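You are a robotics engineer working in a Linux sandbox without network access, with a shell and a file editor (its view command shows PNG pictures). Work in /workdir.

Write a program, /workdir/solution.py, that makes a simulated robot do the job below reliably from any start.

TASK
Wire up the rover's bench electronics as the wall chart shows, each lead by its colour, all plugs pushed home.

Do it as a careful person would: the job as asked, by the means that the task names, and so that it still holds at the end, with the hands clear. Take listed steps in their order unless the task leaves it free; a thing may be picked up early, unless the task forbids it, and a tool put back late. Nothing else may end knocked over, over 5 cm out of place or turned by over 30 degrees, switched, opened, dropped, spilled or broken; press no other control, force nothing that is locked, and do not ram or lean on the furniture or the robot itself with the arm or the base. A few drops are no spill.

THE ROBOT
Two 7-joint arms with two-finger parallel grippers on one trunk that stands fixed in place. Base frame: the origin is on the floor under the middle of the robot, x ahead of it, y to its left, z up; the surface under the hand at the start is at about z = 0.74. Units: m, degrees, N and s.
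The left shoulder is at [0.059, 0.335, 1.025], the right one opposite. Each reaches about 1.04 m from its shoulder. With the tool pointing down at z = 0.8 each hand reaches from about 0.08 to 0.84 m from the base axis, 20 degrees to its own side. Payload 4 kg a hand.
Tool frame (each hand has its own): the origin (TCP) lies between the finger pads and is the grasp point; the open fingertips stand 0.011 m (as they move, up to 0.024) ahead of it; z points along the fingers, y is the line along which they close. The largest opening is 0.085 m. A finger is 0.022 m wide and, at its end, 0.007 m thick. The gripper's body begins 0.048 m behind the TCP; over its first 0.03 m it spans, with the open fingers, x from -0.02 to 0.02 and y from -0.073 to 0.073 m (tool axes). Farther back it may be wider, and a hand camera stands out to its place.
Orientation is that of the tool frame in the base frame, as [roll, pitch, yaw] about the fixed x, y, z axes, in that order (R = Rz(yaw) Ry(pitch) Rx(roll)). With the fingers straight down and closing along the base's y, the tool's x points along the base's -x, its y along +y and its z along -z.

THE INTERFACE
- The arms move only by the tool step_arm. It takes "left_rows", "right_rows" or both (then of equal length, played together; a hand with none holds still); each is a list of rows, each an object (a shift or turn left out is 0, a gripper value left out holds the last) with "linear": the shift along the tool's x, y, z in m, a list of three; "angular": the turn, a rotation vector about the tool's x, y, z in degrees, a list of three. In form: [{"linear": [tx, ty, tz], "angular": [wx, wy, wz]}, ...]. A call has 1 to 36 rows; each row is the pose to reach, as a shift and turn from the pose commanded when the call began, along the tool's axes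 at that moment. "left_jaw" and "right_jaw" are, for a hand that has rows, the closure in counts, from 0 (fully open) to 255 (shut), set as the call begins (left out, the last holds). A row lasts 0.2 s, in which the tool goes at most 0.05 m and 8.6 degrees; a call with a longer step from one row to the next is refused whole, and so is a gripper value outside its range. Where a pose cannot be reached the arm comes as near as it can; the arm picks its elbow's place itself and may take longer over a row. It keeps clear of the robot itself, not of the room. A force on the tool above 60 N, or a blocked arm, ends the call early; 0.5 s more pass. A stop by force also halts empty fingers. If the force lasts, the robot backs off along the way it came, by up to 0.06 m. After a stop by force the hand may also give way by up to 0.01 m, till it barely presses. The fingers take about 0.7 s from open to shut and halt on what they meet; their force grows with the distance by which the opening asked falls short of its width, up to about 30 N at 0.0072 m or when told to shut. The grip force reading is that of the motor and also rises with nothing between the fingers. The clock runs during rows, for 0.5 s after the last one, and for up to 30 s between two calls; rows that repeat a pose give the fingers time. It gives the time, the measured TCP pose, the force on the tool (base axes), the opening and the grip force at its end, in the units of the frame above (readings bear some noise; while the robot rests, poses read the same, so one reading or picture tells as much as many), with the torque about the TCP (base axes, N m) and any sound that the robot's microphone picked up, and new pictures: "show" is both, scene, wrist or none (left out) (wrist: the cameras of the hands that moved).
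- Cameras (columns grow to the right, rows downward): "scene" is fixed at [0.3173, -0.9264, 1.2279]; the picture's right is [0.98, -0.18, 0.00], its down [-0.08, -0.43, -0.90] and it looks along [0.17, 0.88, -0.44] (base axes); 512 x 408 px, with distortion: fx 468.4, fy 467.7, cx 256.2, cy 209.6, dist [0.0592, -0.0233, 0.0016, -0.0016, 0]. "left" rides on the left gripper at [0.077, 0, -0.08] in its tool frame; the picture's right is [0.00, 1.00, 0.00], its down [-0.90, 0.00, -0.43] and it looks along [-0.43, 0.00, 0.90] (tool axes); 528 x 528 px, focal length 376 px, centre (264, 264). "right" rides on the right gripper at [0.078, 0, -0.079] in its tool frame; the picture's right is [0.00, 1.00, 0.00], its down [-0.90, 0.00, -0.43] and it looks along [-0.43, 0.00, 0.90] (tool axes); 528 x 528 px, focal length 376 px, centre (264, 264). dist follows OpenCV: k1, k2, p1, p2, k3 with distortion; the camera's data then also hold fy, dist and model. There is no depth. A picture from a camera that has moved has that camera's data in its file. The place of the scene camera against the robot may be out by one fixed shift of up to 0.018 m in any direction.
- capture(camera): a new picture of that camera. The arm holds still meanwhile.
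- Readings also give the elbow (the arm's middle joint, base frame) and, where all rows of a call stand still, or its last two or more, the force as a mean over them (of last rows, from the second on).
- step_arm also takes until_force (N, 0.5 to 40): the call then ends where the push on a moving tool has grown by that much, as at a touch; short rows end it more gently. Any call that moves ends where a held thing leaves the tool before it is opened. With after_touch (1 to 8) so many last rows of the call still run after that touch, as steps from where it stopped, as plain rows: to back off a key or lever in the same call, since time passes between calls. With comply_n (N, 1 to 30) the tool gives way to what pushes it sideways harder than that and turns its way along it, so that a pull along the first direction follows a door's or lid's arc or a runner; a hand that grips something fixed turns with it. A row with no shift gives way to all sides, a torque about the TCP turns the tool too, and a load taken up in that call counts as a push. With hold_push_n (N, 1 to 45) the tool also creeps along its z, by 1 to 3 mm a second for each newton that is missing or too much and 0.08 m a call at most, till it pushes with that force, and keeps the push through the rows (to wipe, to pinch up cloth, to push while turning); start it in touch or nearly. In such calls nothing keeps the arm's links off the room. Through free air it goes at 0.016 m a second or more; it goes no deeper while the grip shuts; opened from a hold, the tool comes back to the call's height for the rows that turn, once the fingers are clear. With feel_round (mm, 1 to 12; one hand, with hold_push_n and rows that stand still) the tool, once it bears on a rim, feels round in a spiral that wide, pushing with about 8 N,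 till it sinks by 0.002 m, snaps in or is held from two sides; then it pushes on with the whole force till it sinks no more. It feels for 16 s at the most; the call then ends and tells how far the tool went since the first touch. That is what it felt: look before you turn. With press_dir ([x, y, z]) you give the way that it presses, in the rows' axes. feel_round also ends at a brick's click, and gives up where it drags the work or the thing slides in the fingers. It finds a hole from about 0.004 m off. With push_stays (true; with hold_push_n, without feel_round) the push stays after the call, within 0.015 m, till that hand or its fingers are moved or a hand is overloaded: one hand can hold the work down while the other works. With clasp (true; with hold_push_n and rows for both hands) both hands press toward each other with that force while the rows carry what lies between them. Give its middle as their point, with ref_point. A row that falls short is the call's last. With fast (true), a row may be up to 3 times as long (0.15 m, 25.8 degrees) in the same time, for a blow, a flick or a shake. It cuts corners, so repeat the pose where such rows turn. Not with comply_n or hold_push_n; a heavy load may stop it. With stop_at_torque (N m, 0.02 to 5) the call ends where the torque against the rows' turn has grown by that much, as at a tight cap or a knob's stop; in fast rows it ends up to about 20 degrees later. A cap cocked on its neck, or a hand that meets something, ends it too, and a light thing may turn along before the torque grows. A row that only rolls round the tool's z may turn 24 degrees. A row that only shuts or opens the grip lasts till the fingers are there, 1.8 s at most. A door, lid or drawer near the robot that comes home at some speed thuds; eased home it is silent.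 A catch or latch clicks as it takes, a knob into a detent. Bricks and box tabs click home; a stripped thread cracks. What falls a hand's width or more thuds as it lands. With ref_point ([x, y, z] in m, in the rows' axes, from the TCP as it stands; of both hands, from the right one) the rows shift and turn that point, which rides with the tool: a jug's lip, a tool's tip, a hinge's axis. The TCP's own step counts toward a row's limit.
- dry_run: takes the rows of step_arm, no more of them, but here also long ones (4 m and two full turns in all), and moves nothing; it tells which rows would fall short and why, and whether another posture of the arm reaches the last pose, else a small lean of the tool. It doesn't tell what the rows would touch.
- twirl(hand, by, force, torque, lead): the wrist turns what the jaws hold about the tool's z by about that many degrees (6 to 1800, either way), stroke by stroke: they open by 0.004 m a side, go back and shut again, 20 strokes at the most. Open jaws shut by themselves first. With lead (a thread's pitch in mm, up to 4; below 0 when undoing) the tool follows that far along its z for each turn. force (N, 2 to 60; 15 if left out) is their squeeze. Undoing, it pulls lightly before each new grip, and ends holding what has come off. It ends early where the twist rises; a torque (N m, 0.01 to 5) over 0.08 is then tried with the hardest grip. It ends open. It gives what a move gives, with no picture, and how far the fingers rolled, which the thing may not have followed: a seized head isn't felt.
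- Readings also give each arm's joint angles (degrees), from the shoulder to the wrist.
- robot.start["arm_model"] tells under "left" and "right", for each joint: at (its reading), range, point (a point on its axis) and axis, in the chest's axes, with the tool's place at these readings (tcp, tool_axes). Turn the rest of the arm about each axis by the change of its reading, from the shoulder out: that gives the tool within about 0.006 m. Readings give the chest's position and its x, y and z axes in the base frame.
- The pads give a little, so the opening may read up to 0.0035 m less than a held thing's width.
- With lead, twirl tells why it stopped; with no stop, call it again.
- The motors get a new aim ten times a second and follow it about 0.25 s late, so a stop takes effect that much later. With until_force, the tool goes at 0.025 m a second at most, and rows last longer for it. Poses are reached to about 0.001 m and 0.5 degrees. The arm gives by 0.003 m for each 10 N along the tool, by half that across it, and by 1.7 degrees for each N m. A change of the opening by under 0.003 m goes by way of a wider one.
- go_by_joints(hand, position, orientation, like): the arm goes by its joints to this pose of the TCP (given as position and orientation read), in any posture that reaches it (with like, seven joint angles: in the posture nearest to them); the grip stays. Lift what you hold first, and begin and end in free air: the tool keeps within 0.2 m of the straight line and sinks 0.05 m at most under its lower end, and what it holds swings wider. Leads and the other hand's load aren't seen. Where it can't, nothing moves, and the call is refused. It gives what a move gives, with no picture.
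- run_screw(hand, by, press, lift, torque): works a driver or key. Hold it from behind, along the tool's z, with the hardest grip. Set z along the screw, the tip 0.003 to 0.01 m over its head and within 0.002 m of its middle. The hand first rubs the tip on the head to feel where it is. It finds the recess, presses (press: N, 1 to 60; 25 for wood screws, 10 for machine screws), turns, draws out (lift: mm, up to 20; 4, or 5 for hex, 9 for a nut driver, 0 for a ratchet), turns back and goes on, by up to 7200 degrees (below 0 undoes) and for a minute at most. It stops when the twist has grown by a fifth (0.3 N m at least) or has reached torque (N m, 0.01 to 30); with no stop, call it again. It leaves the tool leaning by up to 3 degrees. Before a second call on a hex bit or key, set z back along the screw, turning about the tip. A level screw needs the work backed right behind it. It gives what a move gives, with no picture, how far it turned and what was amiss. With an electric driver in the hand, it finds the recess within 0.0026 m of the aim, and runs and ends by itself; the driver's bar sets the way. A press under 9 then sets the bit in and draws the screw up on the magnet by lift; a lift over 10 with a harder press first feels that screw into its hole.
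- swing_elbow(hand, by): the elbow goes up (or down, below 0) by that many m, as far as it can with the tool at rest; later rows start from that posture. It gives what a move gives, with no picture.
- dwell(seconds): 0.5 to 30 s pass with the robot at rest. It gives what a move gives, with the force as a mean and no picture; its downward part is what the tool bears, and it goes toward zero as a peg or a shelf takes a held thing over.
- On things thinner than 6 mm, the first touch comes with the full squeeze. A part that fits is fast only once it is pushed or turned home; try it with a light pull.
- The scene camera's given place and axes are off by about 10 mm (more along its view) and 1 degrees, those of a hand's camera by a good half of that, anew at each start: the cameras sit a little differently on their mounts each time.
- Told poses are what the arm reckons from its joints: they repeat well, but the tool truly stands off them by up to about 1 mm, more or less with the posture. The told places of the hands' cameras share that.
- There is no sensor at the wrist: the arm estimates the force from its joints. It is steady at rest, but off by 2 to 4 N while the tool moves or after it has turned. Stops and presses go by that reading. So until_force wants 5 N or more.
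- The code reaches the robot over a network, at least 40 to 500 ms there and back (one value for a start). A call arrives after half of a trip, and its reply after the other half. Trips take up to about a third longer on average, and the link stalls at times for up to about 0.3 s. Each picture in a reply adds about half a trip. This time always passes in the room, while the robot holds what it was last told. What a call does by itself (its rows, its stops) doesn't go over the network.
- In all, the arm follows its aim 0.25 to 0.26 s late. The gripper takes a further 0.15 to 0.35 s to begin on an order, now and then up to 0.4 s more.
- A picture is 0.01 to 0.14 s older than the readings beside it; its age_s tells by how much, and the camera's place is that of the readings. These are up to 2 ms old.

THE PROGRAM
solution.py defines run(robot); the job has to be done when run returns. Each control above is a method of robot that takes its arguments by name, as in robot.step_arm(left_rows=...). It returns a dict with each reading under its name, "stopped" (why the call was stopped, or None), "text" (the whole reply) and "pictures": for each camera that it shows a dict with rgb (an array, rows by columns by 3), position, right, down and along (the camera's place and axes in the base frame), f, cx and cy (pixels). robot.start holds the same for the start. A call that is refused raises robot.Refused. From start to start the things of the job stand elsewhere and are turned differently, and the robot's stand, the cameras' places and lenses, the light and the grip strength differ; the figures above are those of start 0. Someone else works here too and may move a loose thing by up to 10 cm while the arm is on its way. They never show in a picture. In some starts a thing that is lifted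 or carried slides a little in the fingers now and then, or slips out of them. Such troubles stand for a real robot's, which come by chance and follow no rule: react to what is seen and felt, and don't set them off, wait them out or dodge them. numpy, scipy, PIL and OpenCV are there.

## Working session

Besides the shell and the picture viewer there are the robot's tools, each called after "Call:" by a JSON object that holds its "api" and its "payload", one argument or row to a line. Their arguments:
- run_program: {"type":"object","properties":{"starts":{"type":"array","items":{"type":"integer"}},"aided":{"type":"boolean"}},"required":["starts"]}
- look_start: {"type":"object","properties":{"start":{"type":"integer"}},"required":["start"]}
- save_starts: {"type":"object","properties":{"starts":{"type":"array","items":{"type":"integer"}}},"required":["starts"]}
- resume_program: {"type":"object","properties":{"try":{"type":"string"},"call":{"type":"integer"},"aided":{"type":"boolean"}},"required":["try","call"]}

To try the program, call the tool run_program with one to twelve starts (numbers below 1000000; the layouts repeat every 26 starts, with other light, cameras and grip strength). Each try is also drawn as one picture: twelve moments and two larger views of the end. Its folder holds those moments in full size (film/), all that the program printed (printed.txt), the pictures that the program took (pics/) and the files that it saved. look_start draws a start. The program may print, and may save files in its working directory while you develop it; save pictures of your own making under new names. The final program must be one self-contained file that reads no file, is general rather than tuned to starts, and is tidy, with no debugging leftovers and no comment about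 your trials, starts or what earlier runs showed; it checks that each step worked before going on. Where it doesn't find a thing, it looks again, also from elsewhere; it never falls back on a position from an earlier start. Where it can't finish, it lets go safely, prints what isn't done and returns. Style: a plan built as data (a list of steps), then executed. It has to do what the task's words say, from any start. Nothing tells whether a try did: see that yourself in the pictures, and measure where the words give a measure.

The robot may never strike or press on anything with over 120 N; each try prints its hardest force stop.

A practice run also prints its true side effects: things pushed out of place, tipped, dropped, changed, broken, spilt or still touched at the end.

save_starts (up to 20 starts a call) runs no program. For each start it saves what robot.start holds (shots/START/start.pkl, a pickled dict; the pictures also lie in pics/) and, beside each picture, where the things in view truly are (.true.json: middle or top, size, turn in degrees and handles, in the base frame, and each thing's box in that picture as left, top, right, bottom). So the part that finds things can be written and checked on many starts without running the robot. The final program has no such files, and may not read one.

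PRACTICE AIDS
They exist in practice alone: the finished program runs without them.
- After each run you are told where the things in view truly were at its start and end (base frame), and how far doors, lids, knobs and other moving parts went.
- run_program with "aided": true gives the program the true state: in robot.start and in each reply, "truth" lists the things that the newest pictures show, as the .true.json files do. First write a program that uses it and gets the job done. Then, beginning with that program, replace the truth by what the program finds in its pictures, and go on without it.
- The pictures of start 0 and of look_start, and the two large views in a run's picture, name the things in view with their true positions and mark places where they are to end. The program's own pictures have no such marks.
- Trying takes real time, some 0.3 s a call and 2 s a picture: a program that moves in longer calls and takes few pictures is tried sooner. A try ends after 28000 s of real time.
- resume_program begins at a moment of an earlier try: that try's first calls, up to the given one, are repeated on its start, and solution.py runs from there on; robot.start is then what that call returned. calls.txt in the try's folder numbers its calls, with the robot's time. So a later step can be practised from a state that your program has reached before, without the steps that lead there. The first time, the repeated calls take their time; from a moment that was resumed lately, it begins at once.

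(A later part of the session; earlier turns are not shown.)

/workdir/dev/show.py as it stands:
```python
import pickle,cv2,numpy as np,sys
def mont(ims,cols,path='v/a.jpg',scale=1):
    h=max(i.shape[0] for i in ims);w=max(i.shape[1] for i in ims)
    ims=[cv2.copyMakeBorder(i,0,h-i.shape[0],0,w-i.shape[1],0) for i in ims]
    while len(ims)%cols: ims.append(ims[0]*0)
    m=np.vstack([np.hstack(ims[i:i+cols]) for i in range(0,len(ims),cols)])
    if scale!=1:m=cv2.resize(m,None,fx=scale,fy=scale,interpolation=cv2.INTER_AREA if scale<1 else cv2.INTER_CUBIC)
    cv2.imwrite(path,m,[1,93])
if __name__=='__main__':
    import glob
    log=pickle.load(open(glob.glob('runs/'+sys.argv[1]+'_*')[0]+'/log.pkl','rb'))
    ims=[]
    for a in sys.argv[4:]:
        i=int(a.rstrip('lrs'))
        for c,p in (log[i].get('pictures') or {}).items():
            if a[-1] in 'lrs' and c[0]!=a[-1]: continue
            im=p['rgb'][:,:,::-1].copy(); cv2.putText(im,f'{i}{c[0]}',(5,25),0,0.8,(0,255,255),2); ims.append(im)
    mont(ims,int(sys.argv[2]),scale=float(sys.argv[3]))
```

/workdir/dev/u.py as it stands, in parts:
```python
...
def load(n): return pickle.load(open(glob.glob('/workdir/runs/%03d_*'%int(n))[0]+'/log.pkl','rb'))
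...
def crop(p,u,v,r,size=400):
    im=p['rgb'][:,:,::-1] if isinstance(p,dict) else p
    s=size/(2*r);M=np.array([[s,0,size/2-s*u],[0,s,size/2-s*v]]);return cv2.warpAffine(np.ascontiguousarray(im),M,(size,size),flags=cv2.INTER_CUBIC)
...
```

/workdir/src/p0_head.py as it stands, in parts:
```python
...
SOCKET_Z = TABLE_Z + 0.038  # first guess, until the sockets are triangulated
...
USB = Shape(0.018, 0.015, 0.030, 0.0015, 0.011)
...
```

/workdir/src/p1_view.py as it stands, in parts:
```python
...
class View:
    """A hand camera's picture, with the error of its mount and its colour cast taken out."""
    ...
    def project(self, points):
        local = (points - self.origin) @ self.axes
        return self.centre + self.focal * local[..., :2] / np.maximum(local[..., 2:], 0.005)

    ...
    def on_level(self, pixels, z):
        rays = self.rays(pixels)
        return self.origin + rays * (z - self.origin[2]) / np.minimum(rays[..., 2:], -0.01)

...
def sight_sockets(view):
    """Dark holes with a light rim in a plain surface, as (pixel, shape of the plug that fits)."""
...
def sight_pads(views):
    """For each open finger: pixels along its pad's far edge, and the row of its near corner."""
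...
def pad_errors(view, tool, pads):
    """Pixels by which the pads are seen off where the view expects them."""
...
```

```bash
cd /workdir; cat dev/e3.py; cat dev/sock0.py; cut -c1-700 runs/010_start11/printed.txt | head -40
```

```text
def dense(ps,v=0.04,w=8):
    out=[]
    for (p0,R0),(p1,R1) in zip(ps,ps[1:]):
        a=Ro.from_matrix(R0.T@R1).as_rotvec()
        n=int(max(1,np.ceil(np.linalg.norm(p1-p0)/v),np.ceil(np.degrees(np.linalg.norm(a))/w)))
        out+=[(p0+(p1-p0)*i/n,R0@Ro.from_rotvec(a*i/n).as_matrix()) for i in range(1,n+1)]
    return out
def path(A,poses,v=0.04,show=None,**k):
    ps=dense([A.pose()]+poses,v,7.5)
    while ps:
        p0,R0=A.pose(); part,ps=ps[:22],ps[22:]
        if show and not ps:k['show']=show
        r=A.step([{'linear':list(R0.T@(p-p0)),'angular':list(Ro.from_matrix(R0.T@R).as_rotvec(degrees=True))} for p,R in dense([(p0,R0)]+part,0.049,8.5)],**k)
def truth(A,col,tag=None):
    for r in A.log[::-1]:
        t=[t for t in r.get('truth') or [] if t['name']==col+' plug']
        if len(t)==2:
            if tag:print('#',tag,[(q['centre'],q['yaw'],q.get('tilt')) for q in t],[q['centre'] for q in r['truth'] if q['name']==col+' patch lead'])
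            return t
def posture(A,ps):
    C=A.C;rng=np.random.default_rng(0);q=rng.uniform(C.low,C.high,(150,7))*0.8;q[:,1]=abs(q[:,1])*.6;q[:,0]*=.5;q[:,2]*=.6
    q,e,_=C.solve(q,*ps[0],25);q0=q=q[e<1e-3];m=np.full(len(q),30.);sg=1 if A.h=='left' else -1
    if not len(q):return None,-99
    for p,R in dense(ps,0.05,15):
        q,e,P=C.solve(q,p,R,2)
        m=np.min([m,np.degrees(np.minimum(q-C.low,C.high-q)*[1,1,1,4,1,1,1]).min(1),30-e*1e4,(P[:,3,2]-0.95)*200,(0.66-P[:,3:,0].max(1))*500,(P[:,3,1]*sg+0.05)*200,np.degrees(abs(q[:,5]))-5],0)
    return q0[np.argmax(m)],m.max()
def joints(A,q1,n):
    q0=np.radians(A.last[A.h+'_joint angles'])
    for u in np.linspace(0,1,n+1)[1:]:
        q=q0+(q1-q0)*u;p,R,_,_=A.C.forward(q[None])
        r=A.r.go_by_joints(hand=A.h,position=list(p[0]),orientation=list(Ro.from_matrix(R[0]).as_euler('xyz',degrees=True)),like=list(np.degrees(q)));A.log.append(r)
        print(len(A.log)-1,'joints',r['clock'],p[0],np.degrees(q).round(),r[A.h+'_joint angles'],r['stopped'])
def tuck(A,q):
    return np.r_[0,np.radians(-22),0,np.radians(112),q[4:]]
def goto(A,q1):
    q0=np.radians(A.last[A.h+'_joint angles'])
    for n in range(1,8):
        p=A.C.forward(q0+(q1-q0)*np.linspace(0,1,n*8+1)[:,None])[0]
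        if all(np.linalg.norm(p[i:i+9]-np.linspace(p[i],p[i+8],9),axis=1).max()<0.16 and p[i:i+9,2].min()>min(p[i,2],p[i+8,2])-0.035 for i in range(0,n*8,8)):break
    joints(A,q1,n)
def do(A,col,k,sock,sgn,mode):
    t=truth(A,col,col+' before')[k]; c=np.array(t['centre']); yaw=t['yaw']-90; sock=np.array(sock)
    d=np.array([np.cos(np.radians(yaw)),np.sin(np.radians(yaw)),0]); front=c+d*0.0155
    best=None
    for lean in (20,12):
        R=tool_rot(yaw,lean,0); l=np.radians(lean)
        p=front-d*(0.0235*np.sin(l)+0.011*np.cos(l)+0.005); p[2]=0.7415+0.0235*np.cos(l)+0.011*np.sin(l)
        tip=R.T@(c+d*t['size'][2]/2-p)
        R2=tool_rot(0,90-lean,180); goal=sock-R2@tip
        a=p+[0,0,0.08];b=goal+[-0.03,0,0.04];U=np.linspace(0,1,13)[1:]
        rot=lambda u:tool_rot(yaw*(1-u),lean+(90-2*lean)*u,-180*sgn*u)
        if mode=='low': mid=[(a+(b-a)*u,rot(u)) for u in U]
        if mode=='front':
            b0=np.array([0.47,a[1]+0.06*sgn,0.92]);mid=[(a+(b0-a)*u,rot(u)) for u in U]+[(b,R2)]
        if mode=='high':
            b0=np.array([0.52,sock[1]-0.17*sgn,1.13]);a0=a+[0,0,0.26];mid=[(a0+(b0-a0)*u,rot(u)) for u in np.r_[0,U]]+[(b0+[0.03,0.08*sgn,-0.06],R2),(b+[0,0.08*sgn,0.08],R2),(b,R2)]
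        ps=[(p+[0,0,0.2],R),(p,R),(a,R)]+mid+[(goal+[0,0,0.02],R2)]
        q,m=posture(A,ps+[(goal,R2),(goal-R2[:,2]*0.04,R2)]);print('# margin',lean,m)
        if m>5:break
    else:return
    A.jaw(140)
    goto(A,tuck(A,q));goto(A,q)
    A.move(p+[0,0,0.03],R);A.move(p,R,v=0.015);A.jaw(255)
    path(A,ps[2:],v=0.03)
    A.move(goal+[0,0,0.003],R2,v=0.01)
    r=A.step([{'linear':[0,0,0]}]*10,hold_push_n=20,feel_round=5,press_dir=list(R2.T@[0,0,-1]));print('#',r.get('heard'),r['stopped'])
    A.jaw(165)
    p,R=A.pose()
    path(A,[(p-R[:,2]*0.04,R),(p-R[:,2]*0.04+[0,0,0.2],R)])
    goto(A,tuck(A,np.radians(A.last[A.h+'_joint angles'])))
    A.cap('scene');truth(A,col,'%d after'%(len(A.log)-1))
S={'purple':[[0.636,0.3184,0.780],[0.6356,0.226,0.776]],'red':[[0.6355,0.0729,0.786],[0.6357,-0.0205,0.776]],'yellow':[[0.6357,-0.125,0.776],[0.6352,-0.207,0.776]],'blue':[[0.6352,-0.259,0.776],[0.6429,-0.3992,0.776]]}
def main(robot,L,R):
    v=int(np.argmin(abs(np.array([468.4,552.8,486.5,480.4,472.5,549.7])-robot.start['pictures']['scene']['f'])))
    k,s,sgn,mode=[(0,0,1,'low'),(0,0,-1,'low'),(0,1,-1,'low'),(0,1,1,'low'),(0,0,1,'high'),(0,0,1,'front')][v];print('#',v,k,s,sgn,mode)
    for A in (L,R):
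        A.C=Chain(robot.start,A.h);goto(A,tuck(A,np.radians(A.last[A.h+'_joint angles'])))
    for A,col in ((L,'red'),(R,'yellow'),(R,'blue')):
        do(A,col,k,S[col][s],sgn,mode)
from u import *
from scipy.optimize import least_squares
from scipy import ndimage as ndi
def rays(p,uv):
    uv=np.asarray(uv,float);return p['along']+p['right']*((uv[...,:1]-p['cx'])/p['f'])+p['down']*((uv[...,1:]-p['cy'])/p['f'])
def onz(p,uv,z):
    d=rays(p,uv);return p['position']+d*((z-p['position'][2])/d[...,2:])
def samp(g,uv): return ndi.map_coordinates(g,[uv[...,1],uv[...,0]],order=1,mode='nearest')
def find(p,z=0.775):
    g=cv2.cvtColor(p['rgb'],cv2.COLOR_RGB2GRAY).astype(np.float32)
    gs=cv2.GaussianBlur(g,(0,0),0.6)
    out=[]
    for t in (18,25,33,43,55,70,90):
        cs,_=cv2.findContours((gs<t).astype(np.uint8),cv2.RETR_LIST,cv2.CHAIN_APPROX_NONE)
        for c in cs:
            if not 6<=len(c)<=200: continue
            c=c[:,0].astype(float)
            if rays(p,c)[:,2].max()>-0.2: continue
            X=onz(p,c,z);m=X.mean(0);ext=np.ptp(X,axis=0)
            if not(0.002<ext[0]<0.012 and 0.002<ext[1]<0.016):continue
            if any(np.linalg.norm(m-o[0])<0.004 for o in out):continue
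            an=np.linspace(0,2*np.pi,32,endpoint=False);D=np.stack([np.cos(an),np.sin(an),0*an],-1)
            usb=ext[1]>0.009
            r0=1/np.maximum(abs(D[:,0])/0.0043,abs(D[:,1])/0.0064) if usb else np.full(32,0.003)
            ring=lambda r:samp(gs,proj(p,m+D*r[:,None]))
            inn=ring(r0*.4);rim=np.max([ring(r0+d) for d in(0,.0005,.001)],0);o=np.r_[ring(r0+.003),ring(r0+.0045),ring(r0+.006)]
            con=np.median(rim)-inn.mean()
            if con<15 or (rim.min()-inn.max())<0.45*con or o.std()>0.12*con or inn.mean()>0.8*o.mean():continue
            for it in range(3):
                s=np.linspace(-.002,.001,31);pr=np.array([ring(r0+d) for d in s]);half=(pr.max(0)+inn.mean())/2
                k=np.maximum(np.argmax(pr>half,0),1);i=np.arange(32);e=s[k-1]+1e-4*np.clip((half-pr[k-1,i])/(pr[k,i]-pr[k-1,i]+1e-6),0,1)
                m=m+2*(D*e[:,None]).mean(0)*(0.85 if usb else 1)
            out.append((m,proj(p,m),usb,(r0+e)[[0,16]].sum(),(r0+e)[[8,24]].sum()))
    return out
def pose(r,h): return np.array(r[h+'_position']),Ro.from_euler('xyz',r[h+'_orientation'],degrees=True).as_matrix()
def fix(p,c):
    Rc=np.stack([p['right'],p['down'],p['along']],1);R2=Rc@Ro.from_rotvec(c[3:6]).as_matrix()
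    q=dict(p);q.update(position=p['position']+Rc@c[:3],right=R2[:,0],down=R2[:,1],along=R2[:,2],f=p['f']*(1+c[6]));return q
def ba(L,fs=1e-4):
    obs=[];pts=[]
    for i,r in enumerate(L):
        for h,p in (r.get('pictures') or {}).items():
            if h=='scene':continue
            f=find(p)
            for m,uv,usb,a,b in f:
                k=[j for j,q in enumerate(pts) if abs(q[1]-m[1])<0.02 and abs(q[0]-m[0])<0.03]
                if not k: pts.append(m);k=[len(pts)-1]
                obs.append((h=='right',p,k[0],uv,i))
    def res(x):
        X=x[14:].reshape(-1,3)
        return np.r_[np.concatenate([proj(fix(p,x[7*h:7*h+7]),X[k])-uv for h,p,k,uv,i in obs])/0.4,x[:14]/np.tile([.005]*3+[.01]*3+[fs],2)]
    s=least_squares(res,np.r_[np.zeros(14),np.ravel(pts)],loss='soft_l1',x_scale=0.001)
    print(s.x[:14].reshape(2,7));print(np.sqrt(np.diag(np.linalg.inv(s.jac.T@s.jac+1e-3*np.eye(len(s.x)))))[:14].reshape(2,7));X=s.x[14:].reshape(-1,3)
    for k in np.argsort(-X[:,1]):print(X[k],[o[4] for o in obs if o[2]==k])
    print('rms px',s.fun[:-14].std()*.4)
    return s,obs
if __name__=='__main__': ba(load(sys.argv[1]))
0.6402149093462324
1 left t 2.3 [0.39, 0.12, 1.0597] [-180.0, 0.0, 180.0] F [0.0, -0.8, -1.3] w 0.0853 0.0 q [-9.3, 19.7, -57.4, 89.6, 16.8, 79.8, 130.4] None []
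2 left t 4.5 [0.3899, 0.3602, 1.0602] [-179.9, 0.1, 180.0] F [0.4, -1.9, -0.4] w 0.0853 0.0 q [-60.7, 9.9, -63.6, 98.9, 9.0, 76.7, 175.4] None []
3 left t 6.5 [0.5809, 0.3603, 0.899] [179.9, 14.9, 180.0] F [0.3, -2.3, -0.1] w 0.0853 0.0 q [-33.3, 36.1, -45.2, 99.8, 38.6, 43.5, 151.1] None []
4 left t 8.1 [0.5792, 0.2394, 0.9006] [179.9, 15.0, 180.0] F [-0.6, 1.1, -0.7] w 0.0853 0.1 q [-15.7, 35.6, -42.1, 98.5, 40.4, 45.4, 135.4] None []
5 left t 9.7 [0.5804, 0.1202, 0.9002] [179.9, 15.0, 180.0] F [-0.2, -1.3, -0.2] w 0.0853 0.1 q [1.7, 39.3, -39.3, 90.6, 42.0, 51.1, 123.2] None []
6 left t 11.2 [0.58, -0.0003, 0.9007] [-179.9, 15.0, -180.0] F [1.0, 0.2, -1.9] w 0.0853 0.0 q [17.3, 45.8, -37.1, 76.6, 42.6, 59.2, 116.3] None []
7 left t 15.2 [0.5107, 0.1707, 0.8502] [-179.7, 45.0, -179.8] F [0.1, 0.7, 0.3] w 0.0853 0.0 q [17.1, 35.4, -23.0, 136.8, 129.2, 46.8, 22.5] None []
8 left t 17.3 [0.5507, 0.17, 0.8799] [-157.6, 20.7, -130.9] F [-0.2, 2.0, -0.6] w 0.0853 0.1 q [5.1, 29.5, -27.5, 117.0, 75.4, 26.7, 41.8] None []
9 left t 19.4 [0.5499, 0.1694, 0.8698] [-145.1, 0.4, -90.1] F [0.9, 2.0, -0.1] w 0.0853 0.0 q [11.3, 29.9, -21.4, 121.9, 96.7, 26.0, -26.6] None []
10 left t 21.4 [0.5601, 0.1698, 0.8703] [-149.4, -27.1, -52.2] F [2.7, 5.0, -2.0] w 0.0853 0.1 q [5.7, 33.5, -30.3, 124.3, 111.4, 35.4, -85.2] None []
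11 left t 23.5 [0.5703, 0.1705, 0.8495] [179.5, -45.1, 0.3] F [3.2, 1.5, -1.7] w 0.0853 0.1 q [-1.2, 43.7, -41.7, 127.3, 124.2, 51.8, -138.3] None []
12 left t 25.0 [0.5602, 0.1703, 0.8601] [-179.5, -64.9, -0.7] F [2.5, 0.7, -0.9] w 0.0853 0.1 q [10.8, 55.9, -34.0, 138.6, 142.1, 88.3, -161.9] None []
13 left t 30.0 [0.4993, 0.299, 1.0501] [-160.0, 0.0, -89.7] F [1.5, 3.4, -2.0] w 0.0853 0.1 q [49.5, 5.7, 49.1, 105.2, 175.1, -51.2, -89.1] None []
14 left t 33.3 [0.4005, 0.4206, 1.1004] [180.0, -0.2, 179.7] F [0.9, -1.7, -0.2] w 0.0853 0.1 q [26.6, 6.1, 47.2, 91.8, 175.6, -84.3, 21.2] None []
# {'stopped': None, 'text': 'every row is in reach', 'every row is in reach': '', 'truth': [{'name': 'purple patch lead', 'centre': [0.412, 0.479, 0.743], 'corners': [[0.348, 0.471, 0.742], [0.471, 0.407, 0.748], [0.505, 0.479, 0.748], [0.392, 0.534, 0.742]], 'top_z': 0.748}, {'name': 'purple plug', 'centre': [0.525, 0.469, 0.748], 'size': [0.016, 0.016, 0.05], 'yaw': 65.0, 'tilt': 90, 'foot_top_z': [0.74, 0.756]}, {'name': 'purple plug', 'centre': [0.491, 0.397, 0.748], 'size': [0.016, 0.016, 0.05], 'yaw': 65.0, 'tilt': 90, 'foot_top_z': [0.74, 0.756]}, {'name': 'orange patch lead', 'centre': [0.347, 0.3, 0.743], 'corners': [[0.283, 0.298, 0.742], [0.399, 0.222, 0.748], [0.44, 0.291, 0.748]
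# {'stopped': None, 'text': 'right hand would fall short: row 2, 3 (row 2: joint 4 at its end (1 is at the shoulder); short by 0.18 m and 0.0 degrees; another posture of the arm reaches the last pose)', 'right hand would fall short': 'row 2, 3 (row 2: joint 4 at its end (1 is at the shoulder); short by 0.18 m and 0.0 degrees; another posture of the arm reaches the last pose)', 'truth': [{'name': 'purple patch lead', 'centre': [0.412, 0.479, 0.743], 'corners': [[0.348, 0.471, 0.742], [0.471, 0.407, 0.748], [0.505, 0.479, 0.748], [0.392, 0.534, 0.742]], 'top_z': 0.748}, {'name': 'purple plug', 'centre': [0.525, 0.469, 0.748], 'size': [0.016, 0.016, 0.05], 'yaw': 65.0, 'tilt': 90, 'foot_top_z':
15 left t 34.7 [0.4006, 0.4205, 1.1003] [180.0, -0.2, 179.8] F [0.7, -2.0, 0.2] w 0.0524 0.0 q [26.7, 6.1, 47.2, 91.7, 175.6, -84.3, 21.1] None [('left_mean force', [0.87, -1.96, 0.24]), ('right_mean force', [-0.72, -1.21, 0.54])]
16 left t 36.0 [0.4006, 0.4205, 1.1004] [180.0, -0.2, 179.8] F [0.9, -1.8, 0.2] w 0.0313 0.1 q [26.7, 6.1, 47.2, 91.7, 175.6, -84.3, 21.1] None [('left_mean force', [0.77, -2.03, 0.1]), ('right_mean force', [-0.93, -1.08, 1.17])]
17 left t 37.7 [0.4006, 0.4205, 1.1004] [180.0, -0.2, 179.8] F [1.2, -2.0, 0.2] w 0.0251 0.0 q [26.7, 6.1, 47.2, 91.7, 175.6, -84.3, 21.1] None [('left_mean force', [1.07, -1.87, 0.23]), ('right_mean force', [-0.69, -1.01, 1.07])]
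18 left t 38.7 [0.4006, 0.4205, 1.1003] [180.0, -0.2, 179.8] F [1.3, -2.1, 0.6] w 0.0183 0.1 q [26.7, 6.1, 47.2, 91.7, 175.6, -84.3, 21.1] None [('left_mean force', [1.27, -2.01, 0.35]), ('right_mean force', [-0.22, -1.47, 0.68])]
                                                                                                                                                                                                                                                                                                                                                                                                                                                                                                                                                                                                                                                                                                                            
                                                                                                                                                                                                                                                                                                                                                                                                                                                                                                                                                                                                                                                                                                                            
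```

```bash
cd /workdir; ./py dev/show.py 010 5 0.6 1 2 3 4 5 6 7 8 9 10 11 12 14r; ls -d runs/010_*
```

```text
runs/010_start11
runs/010_start22
runs/010_start25
```

View /workdir/v/a.jpg

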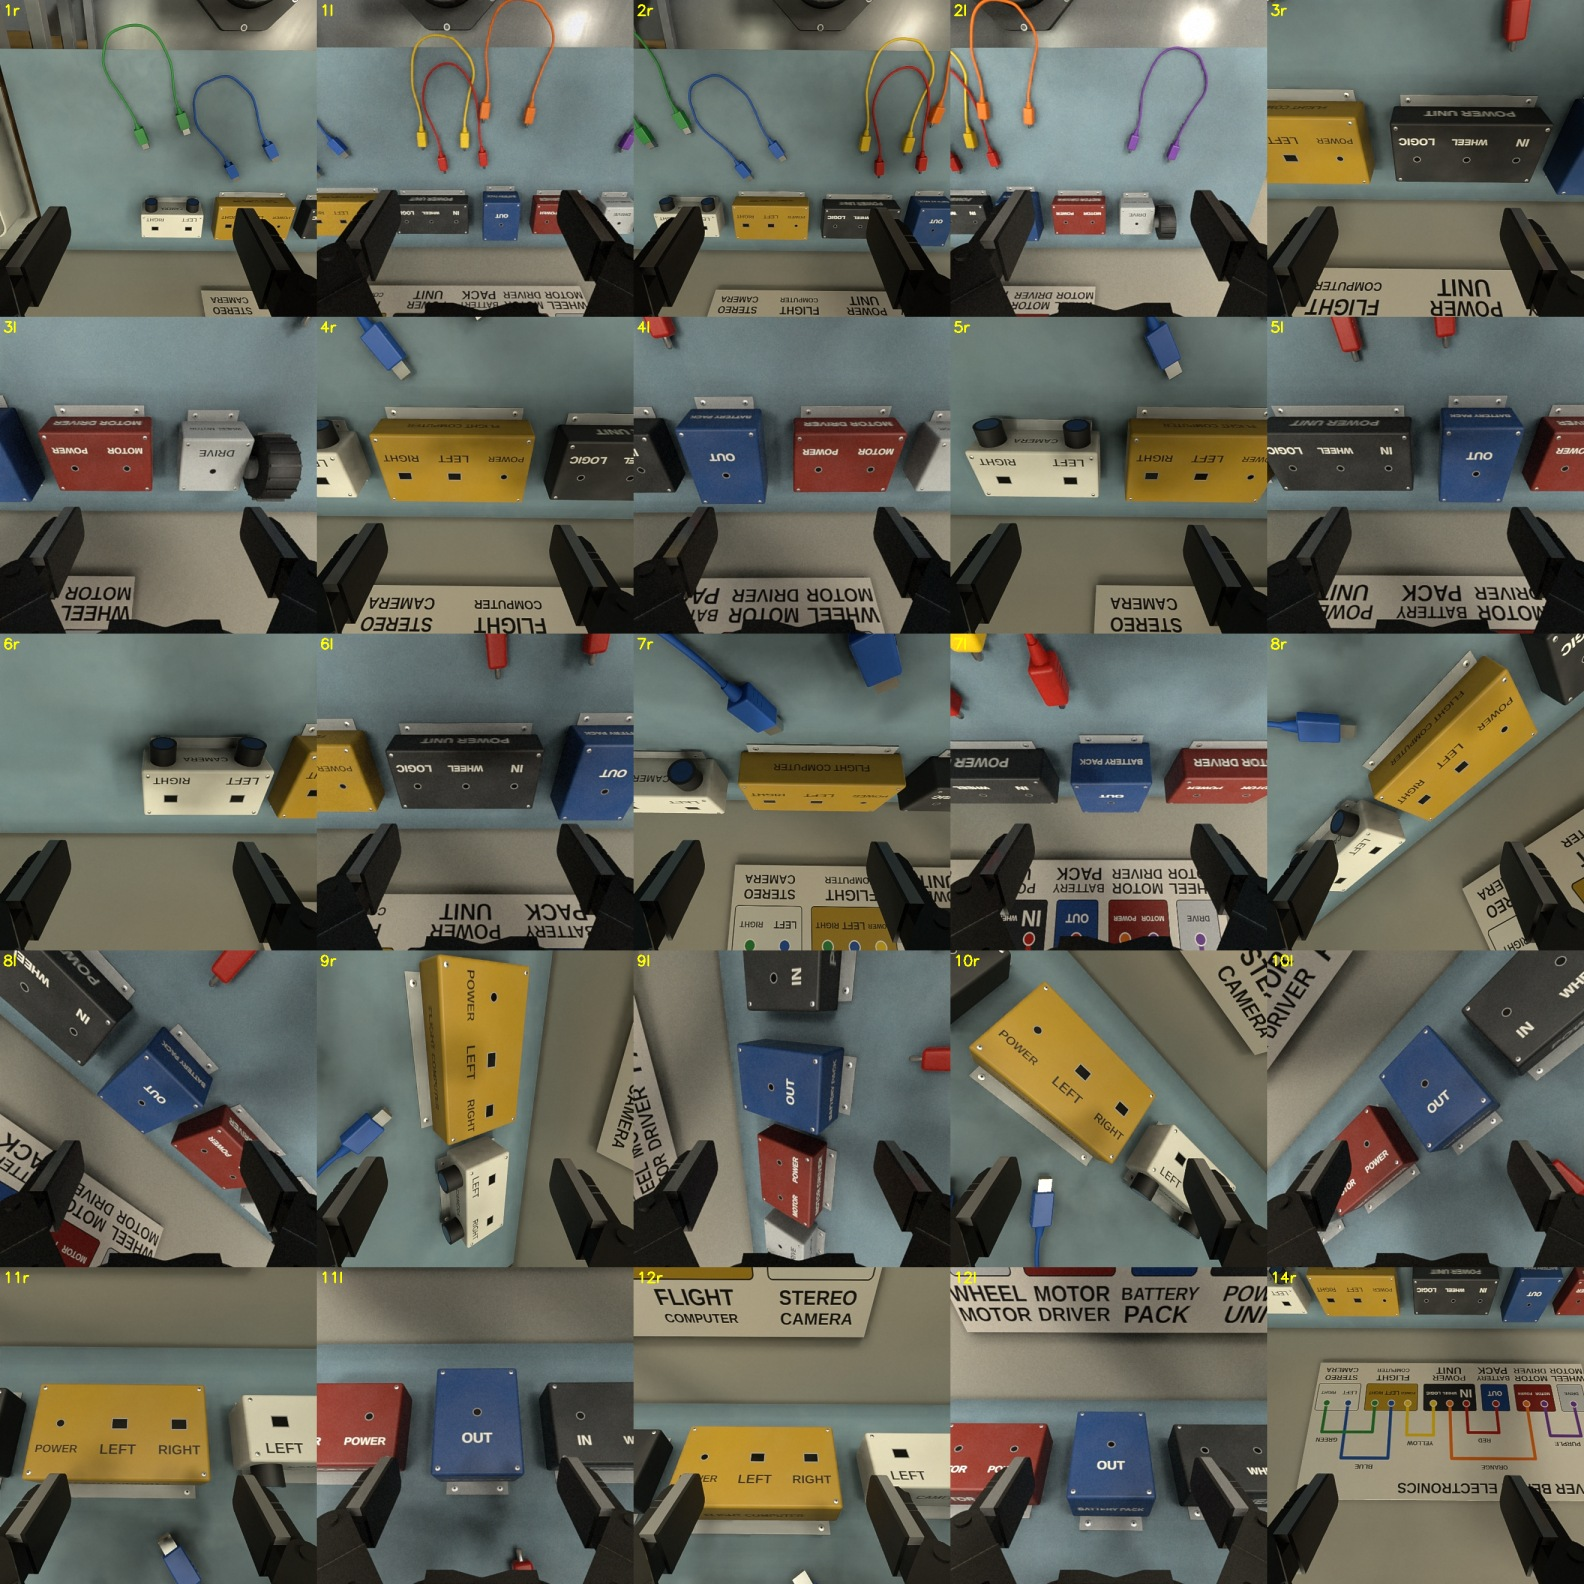

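```bash
cd /workdir; cat > dev/S.py <<'E'
import glob
exec(compile("\n\n".join(open(f).read() for f in sorted(glob.glob('/workdir/src/p*.py'))),'/workdir/v/all.py','exec'))
open('/workdir/v/all.py','w').write("\n\n".join(open(f).read() for f in sorted(glob.glob('/workdir/src/p*.py'))))
E
cat > dev/t1.py <<'E'
from u import *
from S import *
import time
def pose(r,h): return np.array(r[h+'_position']),Ro.from_euler('xyz',r[h+'_orientation'],degrees=True).as_matrix()
for st in (11,22,25):
    L=pickle.load(open(f'runs/010_start{st}/log.pkl','rb'))
    obs=[];pts=[];t=time.time()
    for i,r in enumerate(L[:13]):
        for h,p in (r.get('pictures') or {}).items():
            if h=='scene':continue
            v=View(p)
            for uv,sh in sight_sockets(v):
                m=v.on_level(uv,SOCKET_Z)
                k=[j for j,q in enumerate(pts) if abs(q[1]-m[1])<0.022 and abs(q[0]-m[0])<0.04]
                if not k: pts.append(m);k=[len(pts)-1]
                obs.append((h=='right',p,k[0],uv,i,sh))
    print(st,time.time()-t)
    for fs in (1,1e-5):
        def V(p,c):
            v=View(p,c[:6]);v.focal*=1+c[6];return v
        def res(x):
            Xs=x[14:].reshape(-1,3)
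            return np.r_[np.concatenate([V(p,x[7*h:7*h+7]).project(Xs[k])-uv for h,p,k,uv,i,_ in obs])/0.4,x[:14]/np.tile([.005]*3+[.01]*3+[fs],2)]
        s=least_squares(res,np.r_[np.zeros(14),np.ravel(pts)],loss='soft_l1',x_scale=0.001)
        print(s.x[:14].reshape(2,7),'rms',s.fun[:-14].std()*.4)
    Xs=s.x[14:].reshape(-1,3)
    for k in np.argsort(-Xs[:,1]):print(Xs[k],' '.join('%d%s%s'%(o[4],'lr'[o[0]],'u'*(o[5] is USB)) for o in obs if o[2]==k))
    for n,h in enumerate(('left','right')):
        vs=[V(r['pictures'][h],s.x[7*n:7*n+7]) for r in L[:7]]
        pads=sight_pads(vs)
        print(h,np.round(pad_errors(vs[3],pose(L[3],h),pads),2),[round(c,1) for e,c in pads.values()],L[3]['pictures'][h]['f'],L[3]['pictures'][h]['cx'],L[3][h+'_width'])
E
./py dev/t1.py
```

```text
11 0.9013738632202148
[[ 0.0047 -0.0016 -0.0002  0.0108 -0.0001  0.0014 -0.0028]
 [-0.0057 -0.0038 -0.0073 -0.002  -0.007   0.0079  0.0075]] rms 0.4238816684103897
[[ 0.0048 -0.0017 -0.0008  0.0102 -0.0004  0.0014 -0.    ]
 [-0.0056 -0.0034 -0.0054 -0.0003 -0.0077  0.0078  0.    ]] rms 0.4426225357993392
[0.6433 0.4367 0.7714] 9l
[0.6346 0.4151 0.781 ] 0l 3l
[0.6342 0.3229 0.7774] 0l 2l 3l 4l 9l
[0.634  0.2669 0.7776] 0l 1l 2l 3l 4l 5l 8l 9l 10l 11l 12l
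[0.634  0.1698 0.7865] 0l 1l 2r 4l 5l 8l 9l 10l 11l 12l
[0.6335 0.0768 0.7778] 0r 0l 2l 3r 5l 6l 8l 9l 10l 11l 12l
[0.6335 0.0248 0.7778] 0r 0l 3r 5l 6l 8l 10l
[ 0.633  -0.0269  0.7776] 0r 0l 3r 4r 5l 6l
[ 0.6319 -0.1082  0.7782] 0r 2r 3r 4r 6l 7r 8r 9r 10r 11r 12r
[ 0.6319 -0.16    0.7782] 0ru 2ru 3ru 4ru 5ru 7ru 8ru 9ru 10ru 11ru 12ru
[ 0.6317 -0.2118  0.7784] 0ru 1ru 2ru 4ru 5ru 7ru 8ru 9ru 10ru 11ru 12ru
[ 0.6318 -0.2957  0.7868] 1ru 4ru 5ru 6ru 11ru 12ru
[ 0.632  -0.2961  0.7872] 8ru 9ru 10ru
[ 0.6315 -0.3634  0.7876] 0ru 1ru 2ru 5ru
[ 0.647  -0.3933  0.7711] 9ru
left [-0.25 -6.27  1.   -7.81] [np.float64(351.1), np.float64(352.5)] 376.4 264.0 0.0853
right [-2.55 -4.96  0.6  -6.  ] [np.float64(351.1), np.float64(350.6)] 376.4 264.0 0.0853
22 0.9661664962768555
[[ 0.0088 -0.0033  0.0053  0.003  -0.0013 -0.0047  0.0057]
 [-0.0018  0.0019  0.01   -0.0059  0.0046  0.0114  0.0045]] rms 0.49643350751723897
[[ 0.0087 -0.0028  0.0063  0.0049 -0.0008 -0.0046  0.    ]
 [-0.0017  0.0022  0.0109 -0.0046  0.0043  0.0114  0.    ]] rms 0.5020624052989364
[0.749  0.4507 0.7658] 9l
[0.7337 0.4152 0.7819] 1l 2l 3l
[0.742  0.336  0.7694] 9l
[0.7339 0.3237 0.7775] 0l 2l 3l 4l
[0.7396 0.277  0.7667] 10l
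[0.7345 0.2678 0.7771] 0l 2l 3l 4l 5l 8l 9l 11l 12l
[0.735  0.171  0.7856] 0l 1l 2l 4l 5l 8l 11l 12l
[0.7348 0.1708 0.7863] 9l 10l
[0.7356 0.0779 0.7761] 1l 3r 5l 6l 8l 9l 10l 11l 12l
[0.7357 0.0257 0.7759] 0l 1l 2r 3r 5l 6l 10l 12l
[ 0.7351 -0.0265  0.7762] 1l 2r 3r 4r 6l
[ 0.7342 -0.1082  0.7768] 0r 2r 3r 4r 6l 8r 9r 10r 11r 12r
[ 0.734  -0.1601  0.777 ] 0ru 2ru 3ru 4ru 5ru 7ru 8ru 9ru 10ru 11ru 12ru
[ 0.734  -0.2119  0.7768] 0ru 1ru 2ru 4ru 5ru 7ru 8ru 9ru 10ru 11ru 12ru
[ 0.7339 -0.2956  0.7859] 0ru 1ru 5ru 6ru 7ru 8ru 9ru 10ru 11ru 12ru
[ 0.734  -0.363   0.7859] 1ru 5ru 6ru 9ru
left [ 0.63 -5.26 -0.57 -6.86] [np.float64(355.7), np.float64(358.3)] 376.4 264.0 0.0851
right [-0.88 -5.54 -1.29 -6.28] [np.float64(341.1), np.float64(337.1)] 376.4 264.0 0.0851
25 1.6120882034301758
[[-0.0017  0.008  -0.0058  0.0078 -0.0016  0.0002 -0.0008]
 [ 0.0036 -0.0014 -0.0012  0.0034 -0.0024 -0.0095 -0.0003]] rms 0.16697322599461523
[[-0.0017  0.0079 -0.006   0.0076 -0.0016  0.0002 -0.    ]
 [ 0.0036 -0.0014 -0.0013  0.0033 -0.0024 -0.0095 -0.    ]] rms 0.16711585973306117
[0.6342 0.4148 0.7812] 1l 3l 9l
[0.6342 0.3228 0.777 ] 0l 2l 3l 4l 8l 9l
[0.6342 0.2668 0.777 ] 0l 1l 2l 3l 4l 5l 8l 9l 10l 11l 12l
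[0.6341 0.1698 0.7859] 0l 1l 2r 4l 5l 6l 7l 8l 9l 10l 11l 12l
[0.6339 0.0769 0.7769] 1l 2l 3r 5l 6l 8l 9l 10l 11l
[0.634  0.0249 0.7769] 0r 0l 1l 2r 3r 5l 6l 8l
[ 0.634  -0.027   0.7767] 0r 2r 3r 4r 5l 6l
[ 0.6344 -0.108   0.7763] 0r 2r 3r 4r 5r 6l 7r 8r 9r 10r 11r 12r
[ 0.6345 -0.16    0.7763] 0ru 2ru 3ru 4ru 5ru 7ru 8ru 9ru 10ru 11ru 12ru
[ 0.6346 -0.2121  0.7763] 0ru 2ru 4ru 5ru 7ru 8ru 9ru 10ru 11ru 12ru
[ 0.6348 -0.2963  0.7852] 0ru 1ru 5ru 6ru 8ru 9ru 11ru 12ru
[ 0.6348 -0.3644  0.7853] 0ru 1ru 5ru 6ru 9ru
left [-0.04 -5.73 -0.05 -5.8 ] [np.float64(316.4), np.float64(316.5)] 376.4 264.0 0.0851
right [-0.76 -3.99 -0.3  -3.64] [np.float64(343.5), np.float64(346.6)] 376.4 264.0 0.0851
```

```bash
cd /workdir; cat > dev/t2.py <<'E'
from u import *
from S import *
import time
def pose(r,h): return np.array(r[h+'_position']),Ro.from_euler('xyz',r[h+'_orientation'],degrees=True).as_matrix()
for st in (11,22,25):
    L=pickle.load(open(f'runs/010_start{st}/log.pkl','rb'))
    print({k:v for k,v in L[3]['pictures']['left'].items() if k!='rgb'})
    obs=[];pts=[];t=time.time()
    for i in [3,4,5,6,1,2,0,7,8,9,10,11,12]:
        r=L[i]
        for h,p in (r.get('pictures') or {}).items():
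            if h=='scene':continue
            v=View(p)
            for uv,sh in sight_sockets(v):
                m=v.on_level(uv,SOCKET_Z)
                k=[j for j,q in enumerate(pts) if abs(q[1]-m[1])<0.022 and abs(q[0]-m[0])<0.04]
                if not k:
                    if i>6:continue
                    pts.append(m);k=[len(pts)-1]
                obs.append((h=='right',p,k[0],uv,i,sh))
    def V(p,c):
        v=View(p,c[:6]);v.focal*=1+c[6];return v
    for fs in (1,1,1e-5):
        def res(x):
            Xs=x[14:].reshape(-1,3)
            return np.r_[np.concatenate([V(p,x[7*h:7*h+7]).project(Xs[k])-uv for h,p,k,uv,i,_ in obs])/0.4,x[:14]/np.tile([.005]*3+[.01]*3+[fs],2)]
        s=least_squares(res,np.r_[np.zeros(14),np.ravel(pts)],loss='soft_l1',x_scale=0.001)
        print(s.x[:14].reshape(2,7),'rms',s.fun[:-14].std()*.4)
        e=s.fun[:-14].reshape(-1,2)*.4
        if fs<1:
          for i in range(13):
            print(i,[ (np.round(np.mean([x for x,o in zip(e,obs) if o[4]==i and o[0]==h] or [[0,0]],0),2),np.round(np.std([x for x,o in zip(e,obs) if o[4]==i and o[0]==h] or [[0,0]],0),2)) for h in (0,1)])
        obs=[o for o,x in zip(obs,e) if abs(x).max()<2]
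    for n,h in enumerate(('left','right')):
        vs=[V(r['pictures'][h],s.x[7*n:7*n+7]) for r in L[:7]]
        pads=sight_pads(vs)
        print(h,np.round(pad_errors(vs[3],pose(L[3],h),pads),2))
        print([ (pose(r,h)[1].T@(r['pictures'][h]['position']-pose(r,h)[0])).round(4).tolist() for r in L[:13:3]])
E
./py dev/t2.py | sed 's/array//g'
```

```text
{'position': ([0.4859, 0.3604, 0.9571]), 'right': ([-0.0008,  1.    ,  0.001 ]), 'down': ([ 0.7622, -0.    ,  0.6474]), 'along': ([ 0.6474,  0.0012, -0.7622]), 'f': 376.4, 'cx': 264.0, 'cy': 264.0, 'age_s': 0.041}
[[ 0.0047 -0.0016 -0.0002  0.0108 -0.      0.0014 -0.0028]
 [-0.0057 -0.0036 -0.0076 -0.0018 -0.0071  0.0077  0.0082]] rms 0.43620209209301297
[[ 0.0047 -0.0016 -0.0002  0.0108 -0.      0.0014 -0.0028]
 [-0.0057 -0.0036 -0.0076 -0.0018 -0.0071  0.0077  0.0082]] rms 0.43620209209301297
[[ 0.0048 -0.0018 -0.0008  0.0101 -0.0004  0.0014 -0.    ]
 [-0.0056 -0.0032 -0.0056  0.0003 -0.0075  0.0077  0.    ]] rms 0.4541535584345212
0 [(([ 0.11, -0.06]), ([0.14, 0.16])), (([-0.15,  0.31]), ([0.24, 0.39]))]
1 [(([0.24, 0.09]), ([0.04, 0.03])), (([-0.1 , -0.08]), ([0.11, 0.12]))]
2 [(([ 0.1 , -0.14]), ([0.2 , 0.07])), (([ 0.4 , -0.07]), ([0.2 , 0.05]))]
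3 [(([-0.03,  0.08]), ([0.06, 0.05])), (([0.02, 1.01]), ([0.4 , 0.76]))]
4 [(([-0.09,  0.53]), ([0.11, 0.06])), (([-0.28,  0.61]), ([0.2 , 0.45]))]
5 [(([-0.44, -0.72]), ([0.08, 0.28])), (([0.29, 0.01]), ([0.3 , 0.07]))]
6 [(([ 0.1 , -0.53]), ([0.62, 0.55])), (([0.2 , 0.24]), ([0., 0.]))]
7 [(([0., 0.]), ([0., 0.])), (([-0.41, -0.02]), ([0.18, 0.09]))]
8 [(([ 0.02, -0.15]), ([0.21, 0.13])), (([ 0.35, -0.33]), ([0.2 , 0.05]))]
9 [(([0.08, 0.59]), ([0.09, 0.37])), (([-0.45, -0.56]), ([0.12, 0.15]))]
10 [(([-0.27,  0.28]), ([0.07, 0.14])), (([-0.36,  0.32]), ([0.15, 0.15]))]
11 [(([ 0.15, -0.31]), ([0.08, 0.13])), (([ 0.16, -0.1 ]), ([0.11, 0.09]))]
12 [(([0.38, 0.3 ]), ([0.02, 0.04])), (([ 0.88, -0.66]), ([0.09, 0.03]))]
left [-0.25 -6.23  1.01 -7.77]
[[0.0769, 0.0004, -0.0804], [0.0769, 0.0002, -0.0806], [0.077, 0.0005, -0.0806], [0.0768, -0.0003, -0.0807], [0.0777, -0.0002, -0.08]]
right [-2.59 -5.52  0.55 -6.52]
[[0.0776, -0.0003, -0.08], [0.0777, -0.0, -0.0802], [0.0778, -0.0004, -0.0805], [0.0768, -0.0004, -0.0805], [0.077, 0.0002, -0.0809]]
{'position': ([0.5893, 0.3594, 0.9575]), 'right': ([0.0022, 1.    , 0.0019]), 'down': ([ 0.7595, -0.0029,  0.6505]), 'along': ([ 0.6505, -0.0001, -0.7595]), 'f': 376.4, 'cx': 264.0, 'cy': 264.0, 'age_s': 0.087}
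[[ 0.0085 -0.0035  0.0053  0.003  -0.0008 -0.0039  0.0055]
 [-0.0018  0.0017  0.0099 -0.0064  0.0043  0.0113  0.0056]] rms 0.5030205809265199
[[ 0.0086 -0.0036  0.0055  0.0024 -0.0008 -0.0041  0.0064]
 [-0.0017  0.002   0.0101 -0.0056  0.0041  0.0109  0.004 ]] rms 0.45535491519984217
[[ 0.0085 -0.0031  0.0067  0.0044 -0.0003 -0.004   0.    ]
 [-0.0017  0.0022  0.0109 -0.0044  0.0038  0.0109  0.    ]] rms 0.462559659287584
0 [(([ 0.11, -0.22]), ([0.15, 0.07])), (([ 0.06, -0.02]), ([0.16, 0.1 ]))]
1 [(([0.11, 0.01]), ([0.22, 0.1 ])), (([ 0.41, -0.34]), ([0.31, 0.11]))]
2 [(([-0.17,  0.24]), ([0.15, 0.03])), (([-0.12,  0.21]), ([0.13, 0.14]))]
3 [(([ 0.12, -0.23]), ([0.07, 0.09])), (([ 0.5, -0.2]), ([0.52, 0.36]))]
4 [(([-0.06,  0.31]), ([0.08, 0.02])), (([-0.17,  0.64]), ([0.04, 0.35]))]
5 [(([-0.4 ,  0.15]), ([0.15, 0.16])), (([-0.57, -0.24]), ([0.27, 0.13]))]
6 [(([-0.29, -0.58]), ([0.04, 0.28])), (([-0.34, -0.21]), ([0.25, 0.08]))]
7 [(([0., 0.]), ([0., 0.])), (([1.33, 0.49]), ([0.28, 0.21]))]
8 [(([1.59, 0.3 ]), ([0.13, 0.2 ])), (([-0.61, -0.16]), ([0.4 , 0.15]))]
9 [(([ 0.61, -0.11]), ([0., 0.])), (([ 0.59, -0.01]), ([0.13, 0.19]))]
10 [(([ 0.04, -0.49]), ([0.03, 0.03])), (([ 0.01, -0.15]), ([0.05, 0.04]))]
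11 [(([ 0.03, -0.01]), ([0., 0.])), (([0.22, 0.11]), ([0.1 , 0.08]))]
12 [(([-0.15,  0.28]), ([0.2 , 0.08])), (([-0.81,  0.06]), ([0.07, 0.09]))]
left [-0.2  -3.9  -1.22 -5.73]
[[0.0772, 0.0, -0.0806], [0.0769, 0.0, -0.0805], [0.077, -0.0003, -0.0804], [0.0769, -0.0001, -0.0805], [0.0772, 0.0001, -0.0804]]
right [-0.6  -5.83 -1.19 -6.36]
[[0.0768, -0.0005, -0.08], [0.0769, -0.0005, -0.08], [0.0767, -0.0005, -0.08], [0.0765, 0.0004, -0.0799], [0.0772, 0.0003, -0.0797]]
{'position': ([0.4811, 0.3598, 0.9584]), 'right': ([-0.002,  1.   , -0.004]), 'down': ([0.7608, 0.004 , 0.649 ]), 'along': ([ 0.649 , -0.0017, -0.7608]), 'f': 376.4, 'cx': 264.0, 'cy': 264.0, 'age_s': 0.026}
[[-0.0017  0.008  -0.0058  0.0078 -0.0016  0.0002 -0.0008]
 [ 0.0036 -0.0014 -0.0012  0.0034 -0.0024 -0.0095 -0.0003]] rms 0.16697322598457542
[[-0.0017  0.008  -0.0058  0.0078 -0.0016  0.0002 -0.0008]
 [ 0.0036 -0.0014 -0.0012  0.0034 -0.0024 -0.0095 -0.0003]] rms 0.16697322598457542
[[-0.0017  0.0079 -0.006   0.0076 -0.0016  0.0002 -0.    ]
 [ 0.0036 -0.0014 -0.0013  0.0033 -0.0024 -0.0095 -0.    ]] rms 0.1671158597172926
0 [(([-0.14,  0.06]), ([0.08, 0.05])), (([-0.08,  0.03]), ([0.13, 0.05]))]
1 [(([ 0.09, -0.02]), ([0.02, 0.04])), (([-0.13, -0.15]), ([0.03, 0.02]))]
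2 [(([ 0.06, -0.04]), ([0.07, 0.02])), (([0.03, 0.03]), ([0.11, 0.1 ]))]
3 [(([-0.07, -0.19]), ([0.03, 0.05])), (([0.12, 0.07]), ([0.22, 0.05]))]
4 [(([0.09, 0.21]), ([0.04, 0.04])), (([-0.36, -0.09]), ([0.11, 0.05]))]
5 [(([-0.14, -0.04]), ([0.08, 0.03])), (([ 0.18, -0.01]), ([0.13, 0.03]))]
6 [(([ 0.13, -0.06]), ([0.14, 0.07])), (([ 0.17, -0.32]), ([0.02, 0.03]))]
7 [(([0.29, 0.34]), ([0., 0.])), (([-0.01, -0.04]), ([0.08, 0.12]))]
8 [(([0.2 , 0.13]), ([0.03, 0.05])), (([-0.15,  0.01]), ([0.07, 0.07]))]
9 [(([-0.12, -0.28]), ([0.11, 0.16])), (([0.3 , 0.17]), ([0.06, 0.2 ]))]
10 [(([-0.15, -0.13]), ([0.09, 0.06])), (([-0.06, -0.02]), ([0.09, 0.02]))]
11 [(([-0.09,  0.19]), ([0.08, 0.09])), (([-0.07, -0.1 ]), ([0.09, 0.1 ]))]
12 [(([0.03, 0.26]), ([0.02, 0.06])), (([-0.03,  0.08]), ([0.02, 0.07]))]
left [-0.04 -5.73 -0.05 -5.8 ]
[[0.0778, -0.0002, -0.08], [0.0777, 0.0002, -0.0803], [0.0777, -0.0001, -0.0799], [0.0776, -0.0003, -0.0799], [0.0781, -0.0, -0.0801]]
right [-0.76 -3.99 -0.3  -3.64]
[[0.0764, -0.0004, -0.0799], [0.0767, -0.0002, -0.0799], [0.0761, -0.0003, -0.0798], [0.0765, 0.0004, -0.0798], [0.0771, 0.0005, -0.0796]]
```

```bash
cd /workdir; cat > dev/t3.py <<'E'
from u import *
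for n in (4,5,6):
    L=load(n);print(n,[(i,list(r['pictures'])) for i,r in enumerate(L) if r.get('pictures')])
L=pickle.load(open('runs/010_start11/log.pkl','rb'))
ims=[crop(L[7]['pictures']['right'],200,110,80),crop(L[7]['pictures']['left'],165,65,65),crop(L[8]['pictures']['right'],75,155,75),crop(L[9]['pictures']['right'],70,305,70)]
mont(ims,4)
E
./py dev/t3.py
```

```text
4 [(0, ['scene', 'right', 'left']), (1, ['left']), (2, ['scene', 'right']), (3, ['right']), (4, ['right']), (5, ['right']), (6, ['right']), (7, ['right']), (8, ['right']), (9, ['scene', 'right']), (10, ['right']), (11, ['right']), (12, ['scene', 'right']), (15, ['left']), (16, ['left']), (17, ['left']), (18, ['left']), (19, ['left']), (20, ['left']), (21, ['scene', 'left'])]
5 [(0, ['scene', 'right', 'left'])]
6 [(0, ['scene', 'right', 'left']), (2, ['left']), (4, ['scene', 'left']), (6, ['scene']), (7, ['scene', 'left']), (9, ['scene', 'left']), (10, ['scene', 'left']), (13, ['scene', 'left']), (14, ['scene']), (16, ['scene']), (17, ['right']), (19, ['scene', 'right'])]
```

View /workdir/v/a.jpg

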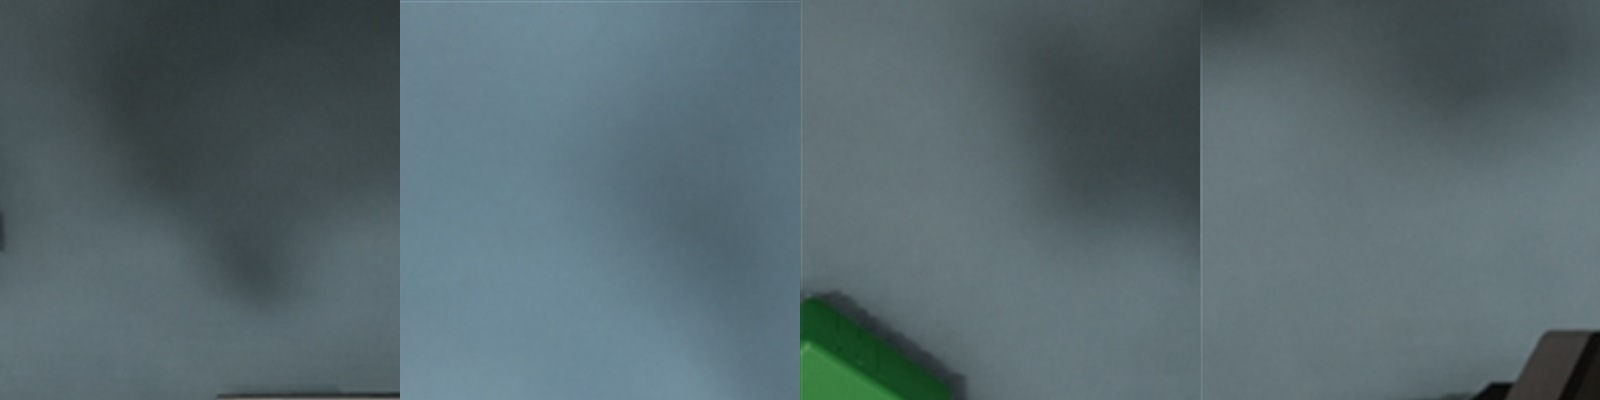

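```bash
cd /workdir; cat > dev/t3.py <<'E'
from u import *
L=load(10);print(glob.glob('/workdir/runs/010_*'))
ims=[crop(L[7]['pictures']['right'],200,110,80),crop(L[7]['pictures']['left'],165,65,65),crop(L[8]['pictures']['right'],75,155,75),crop(L[9]['pictures']['right'],70,305,70)]
L=load(6)
ims+=[crop(L[i]['pictures']['left'],264,350,120) for i in (4,7,9)]+[crop(L[19]['pictures']['right'],264,350,120)]
mont(ims,4)
E
./py dev/t3.py
```

```text
['/workdir/runs/010_start25', '/workdir/runs/010_start22', '/workdir/runs/010_start11']
```

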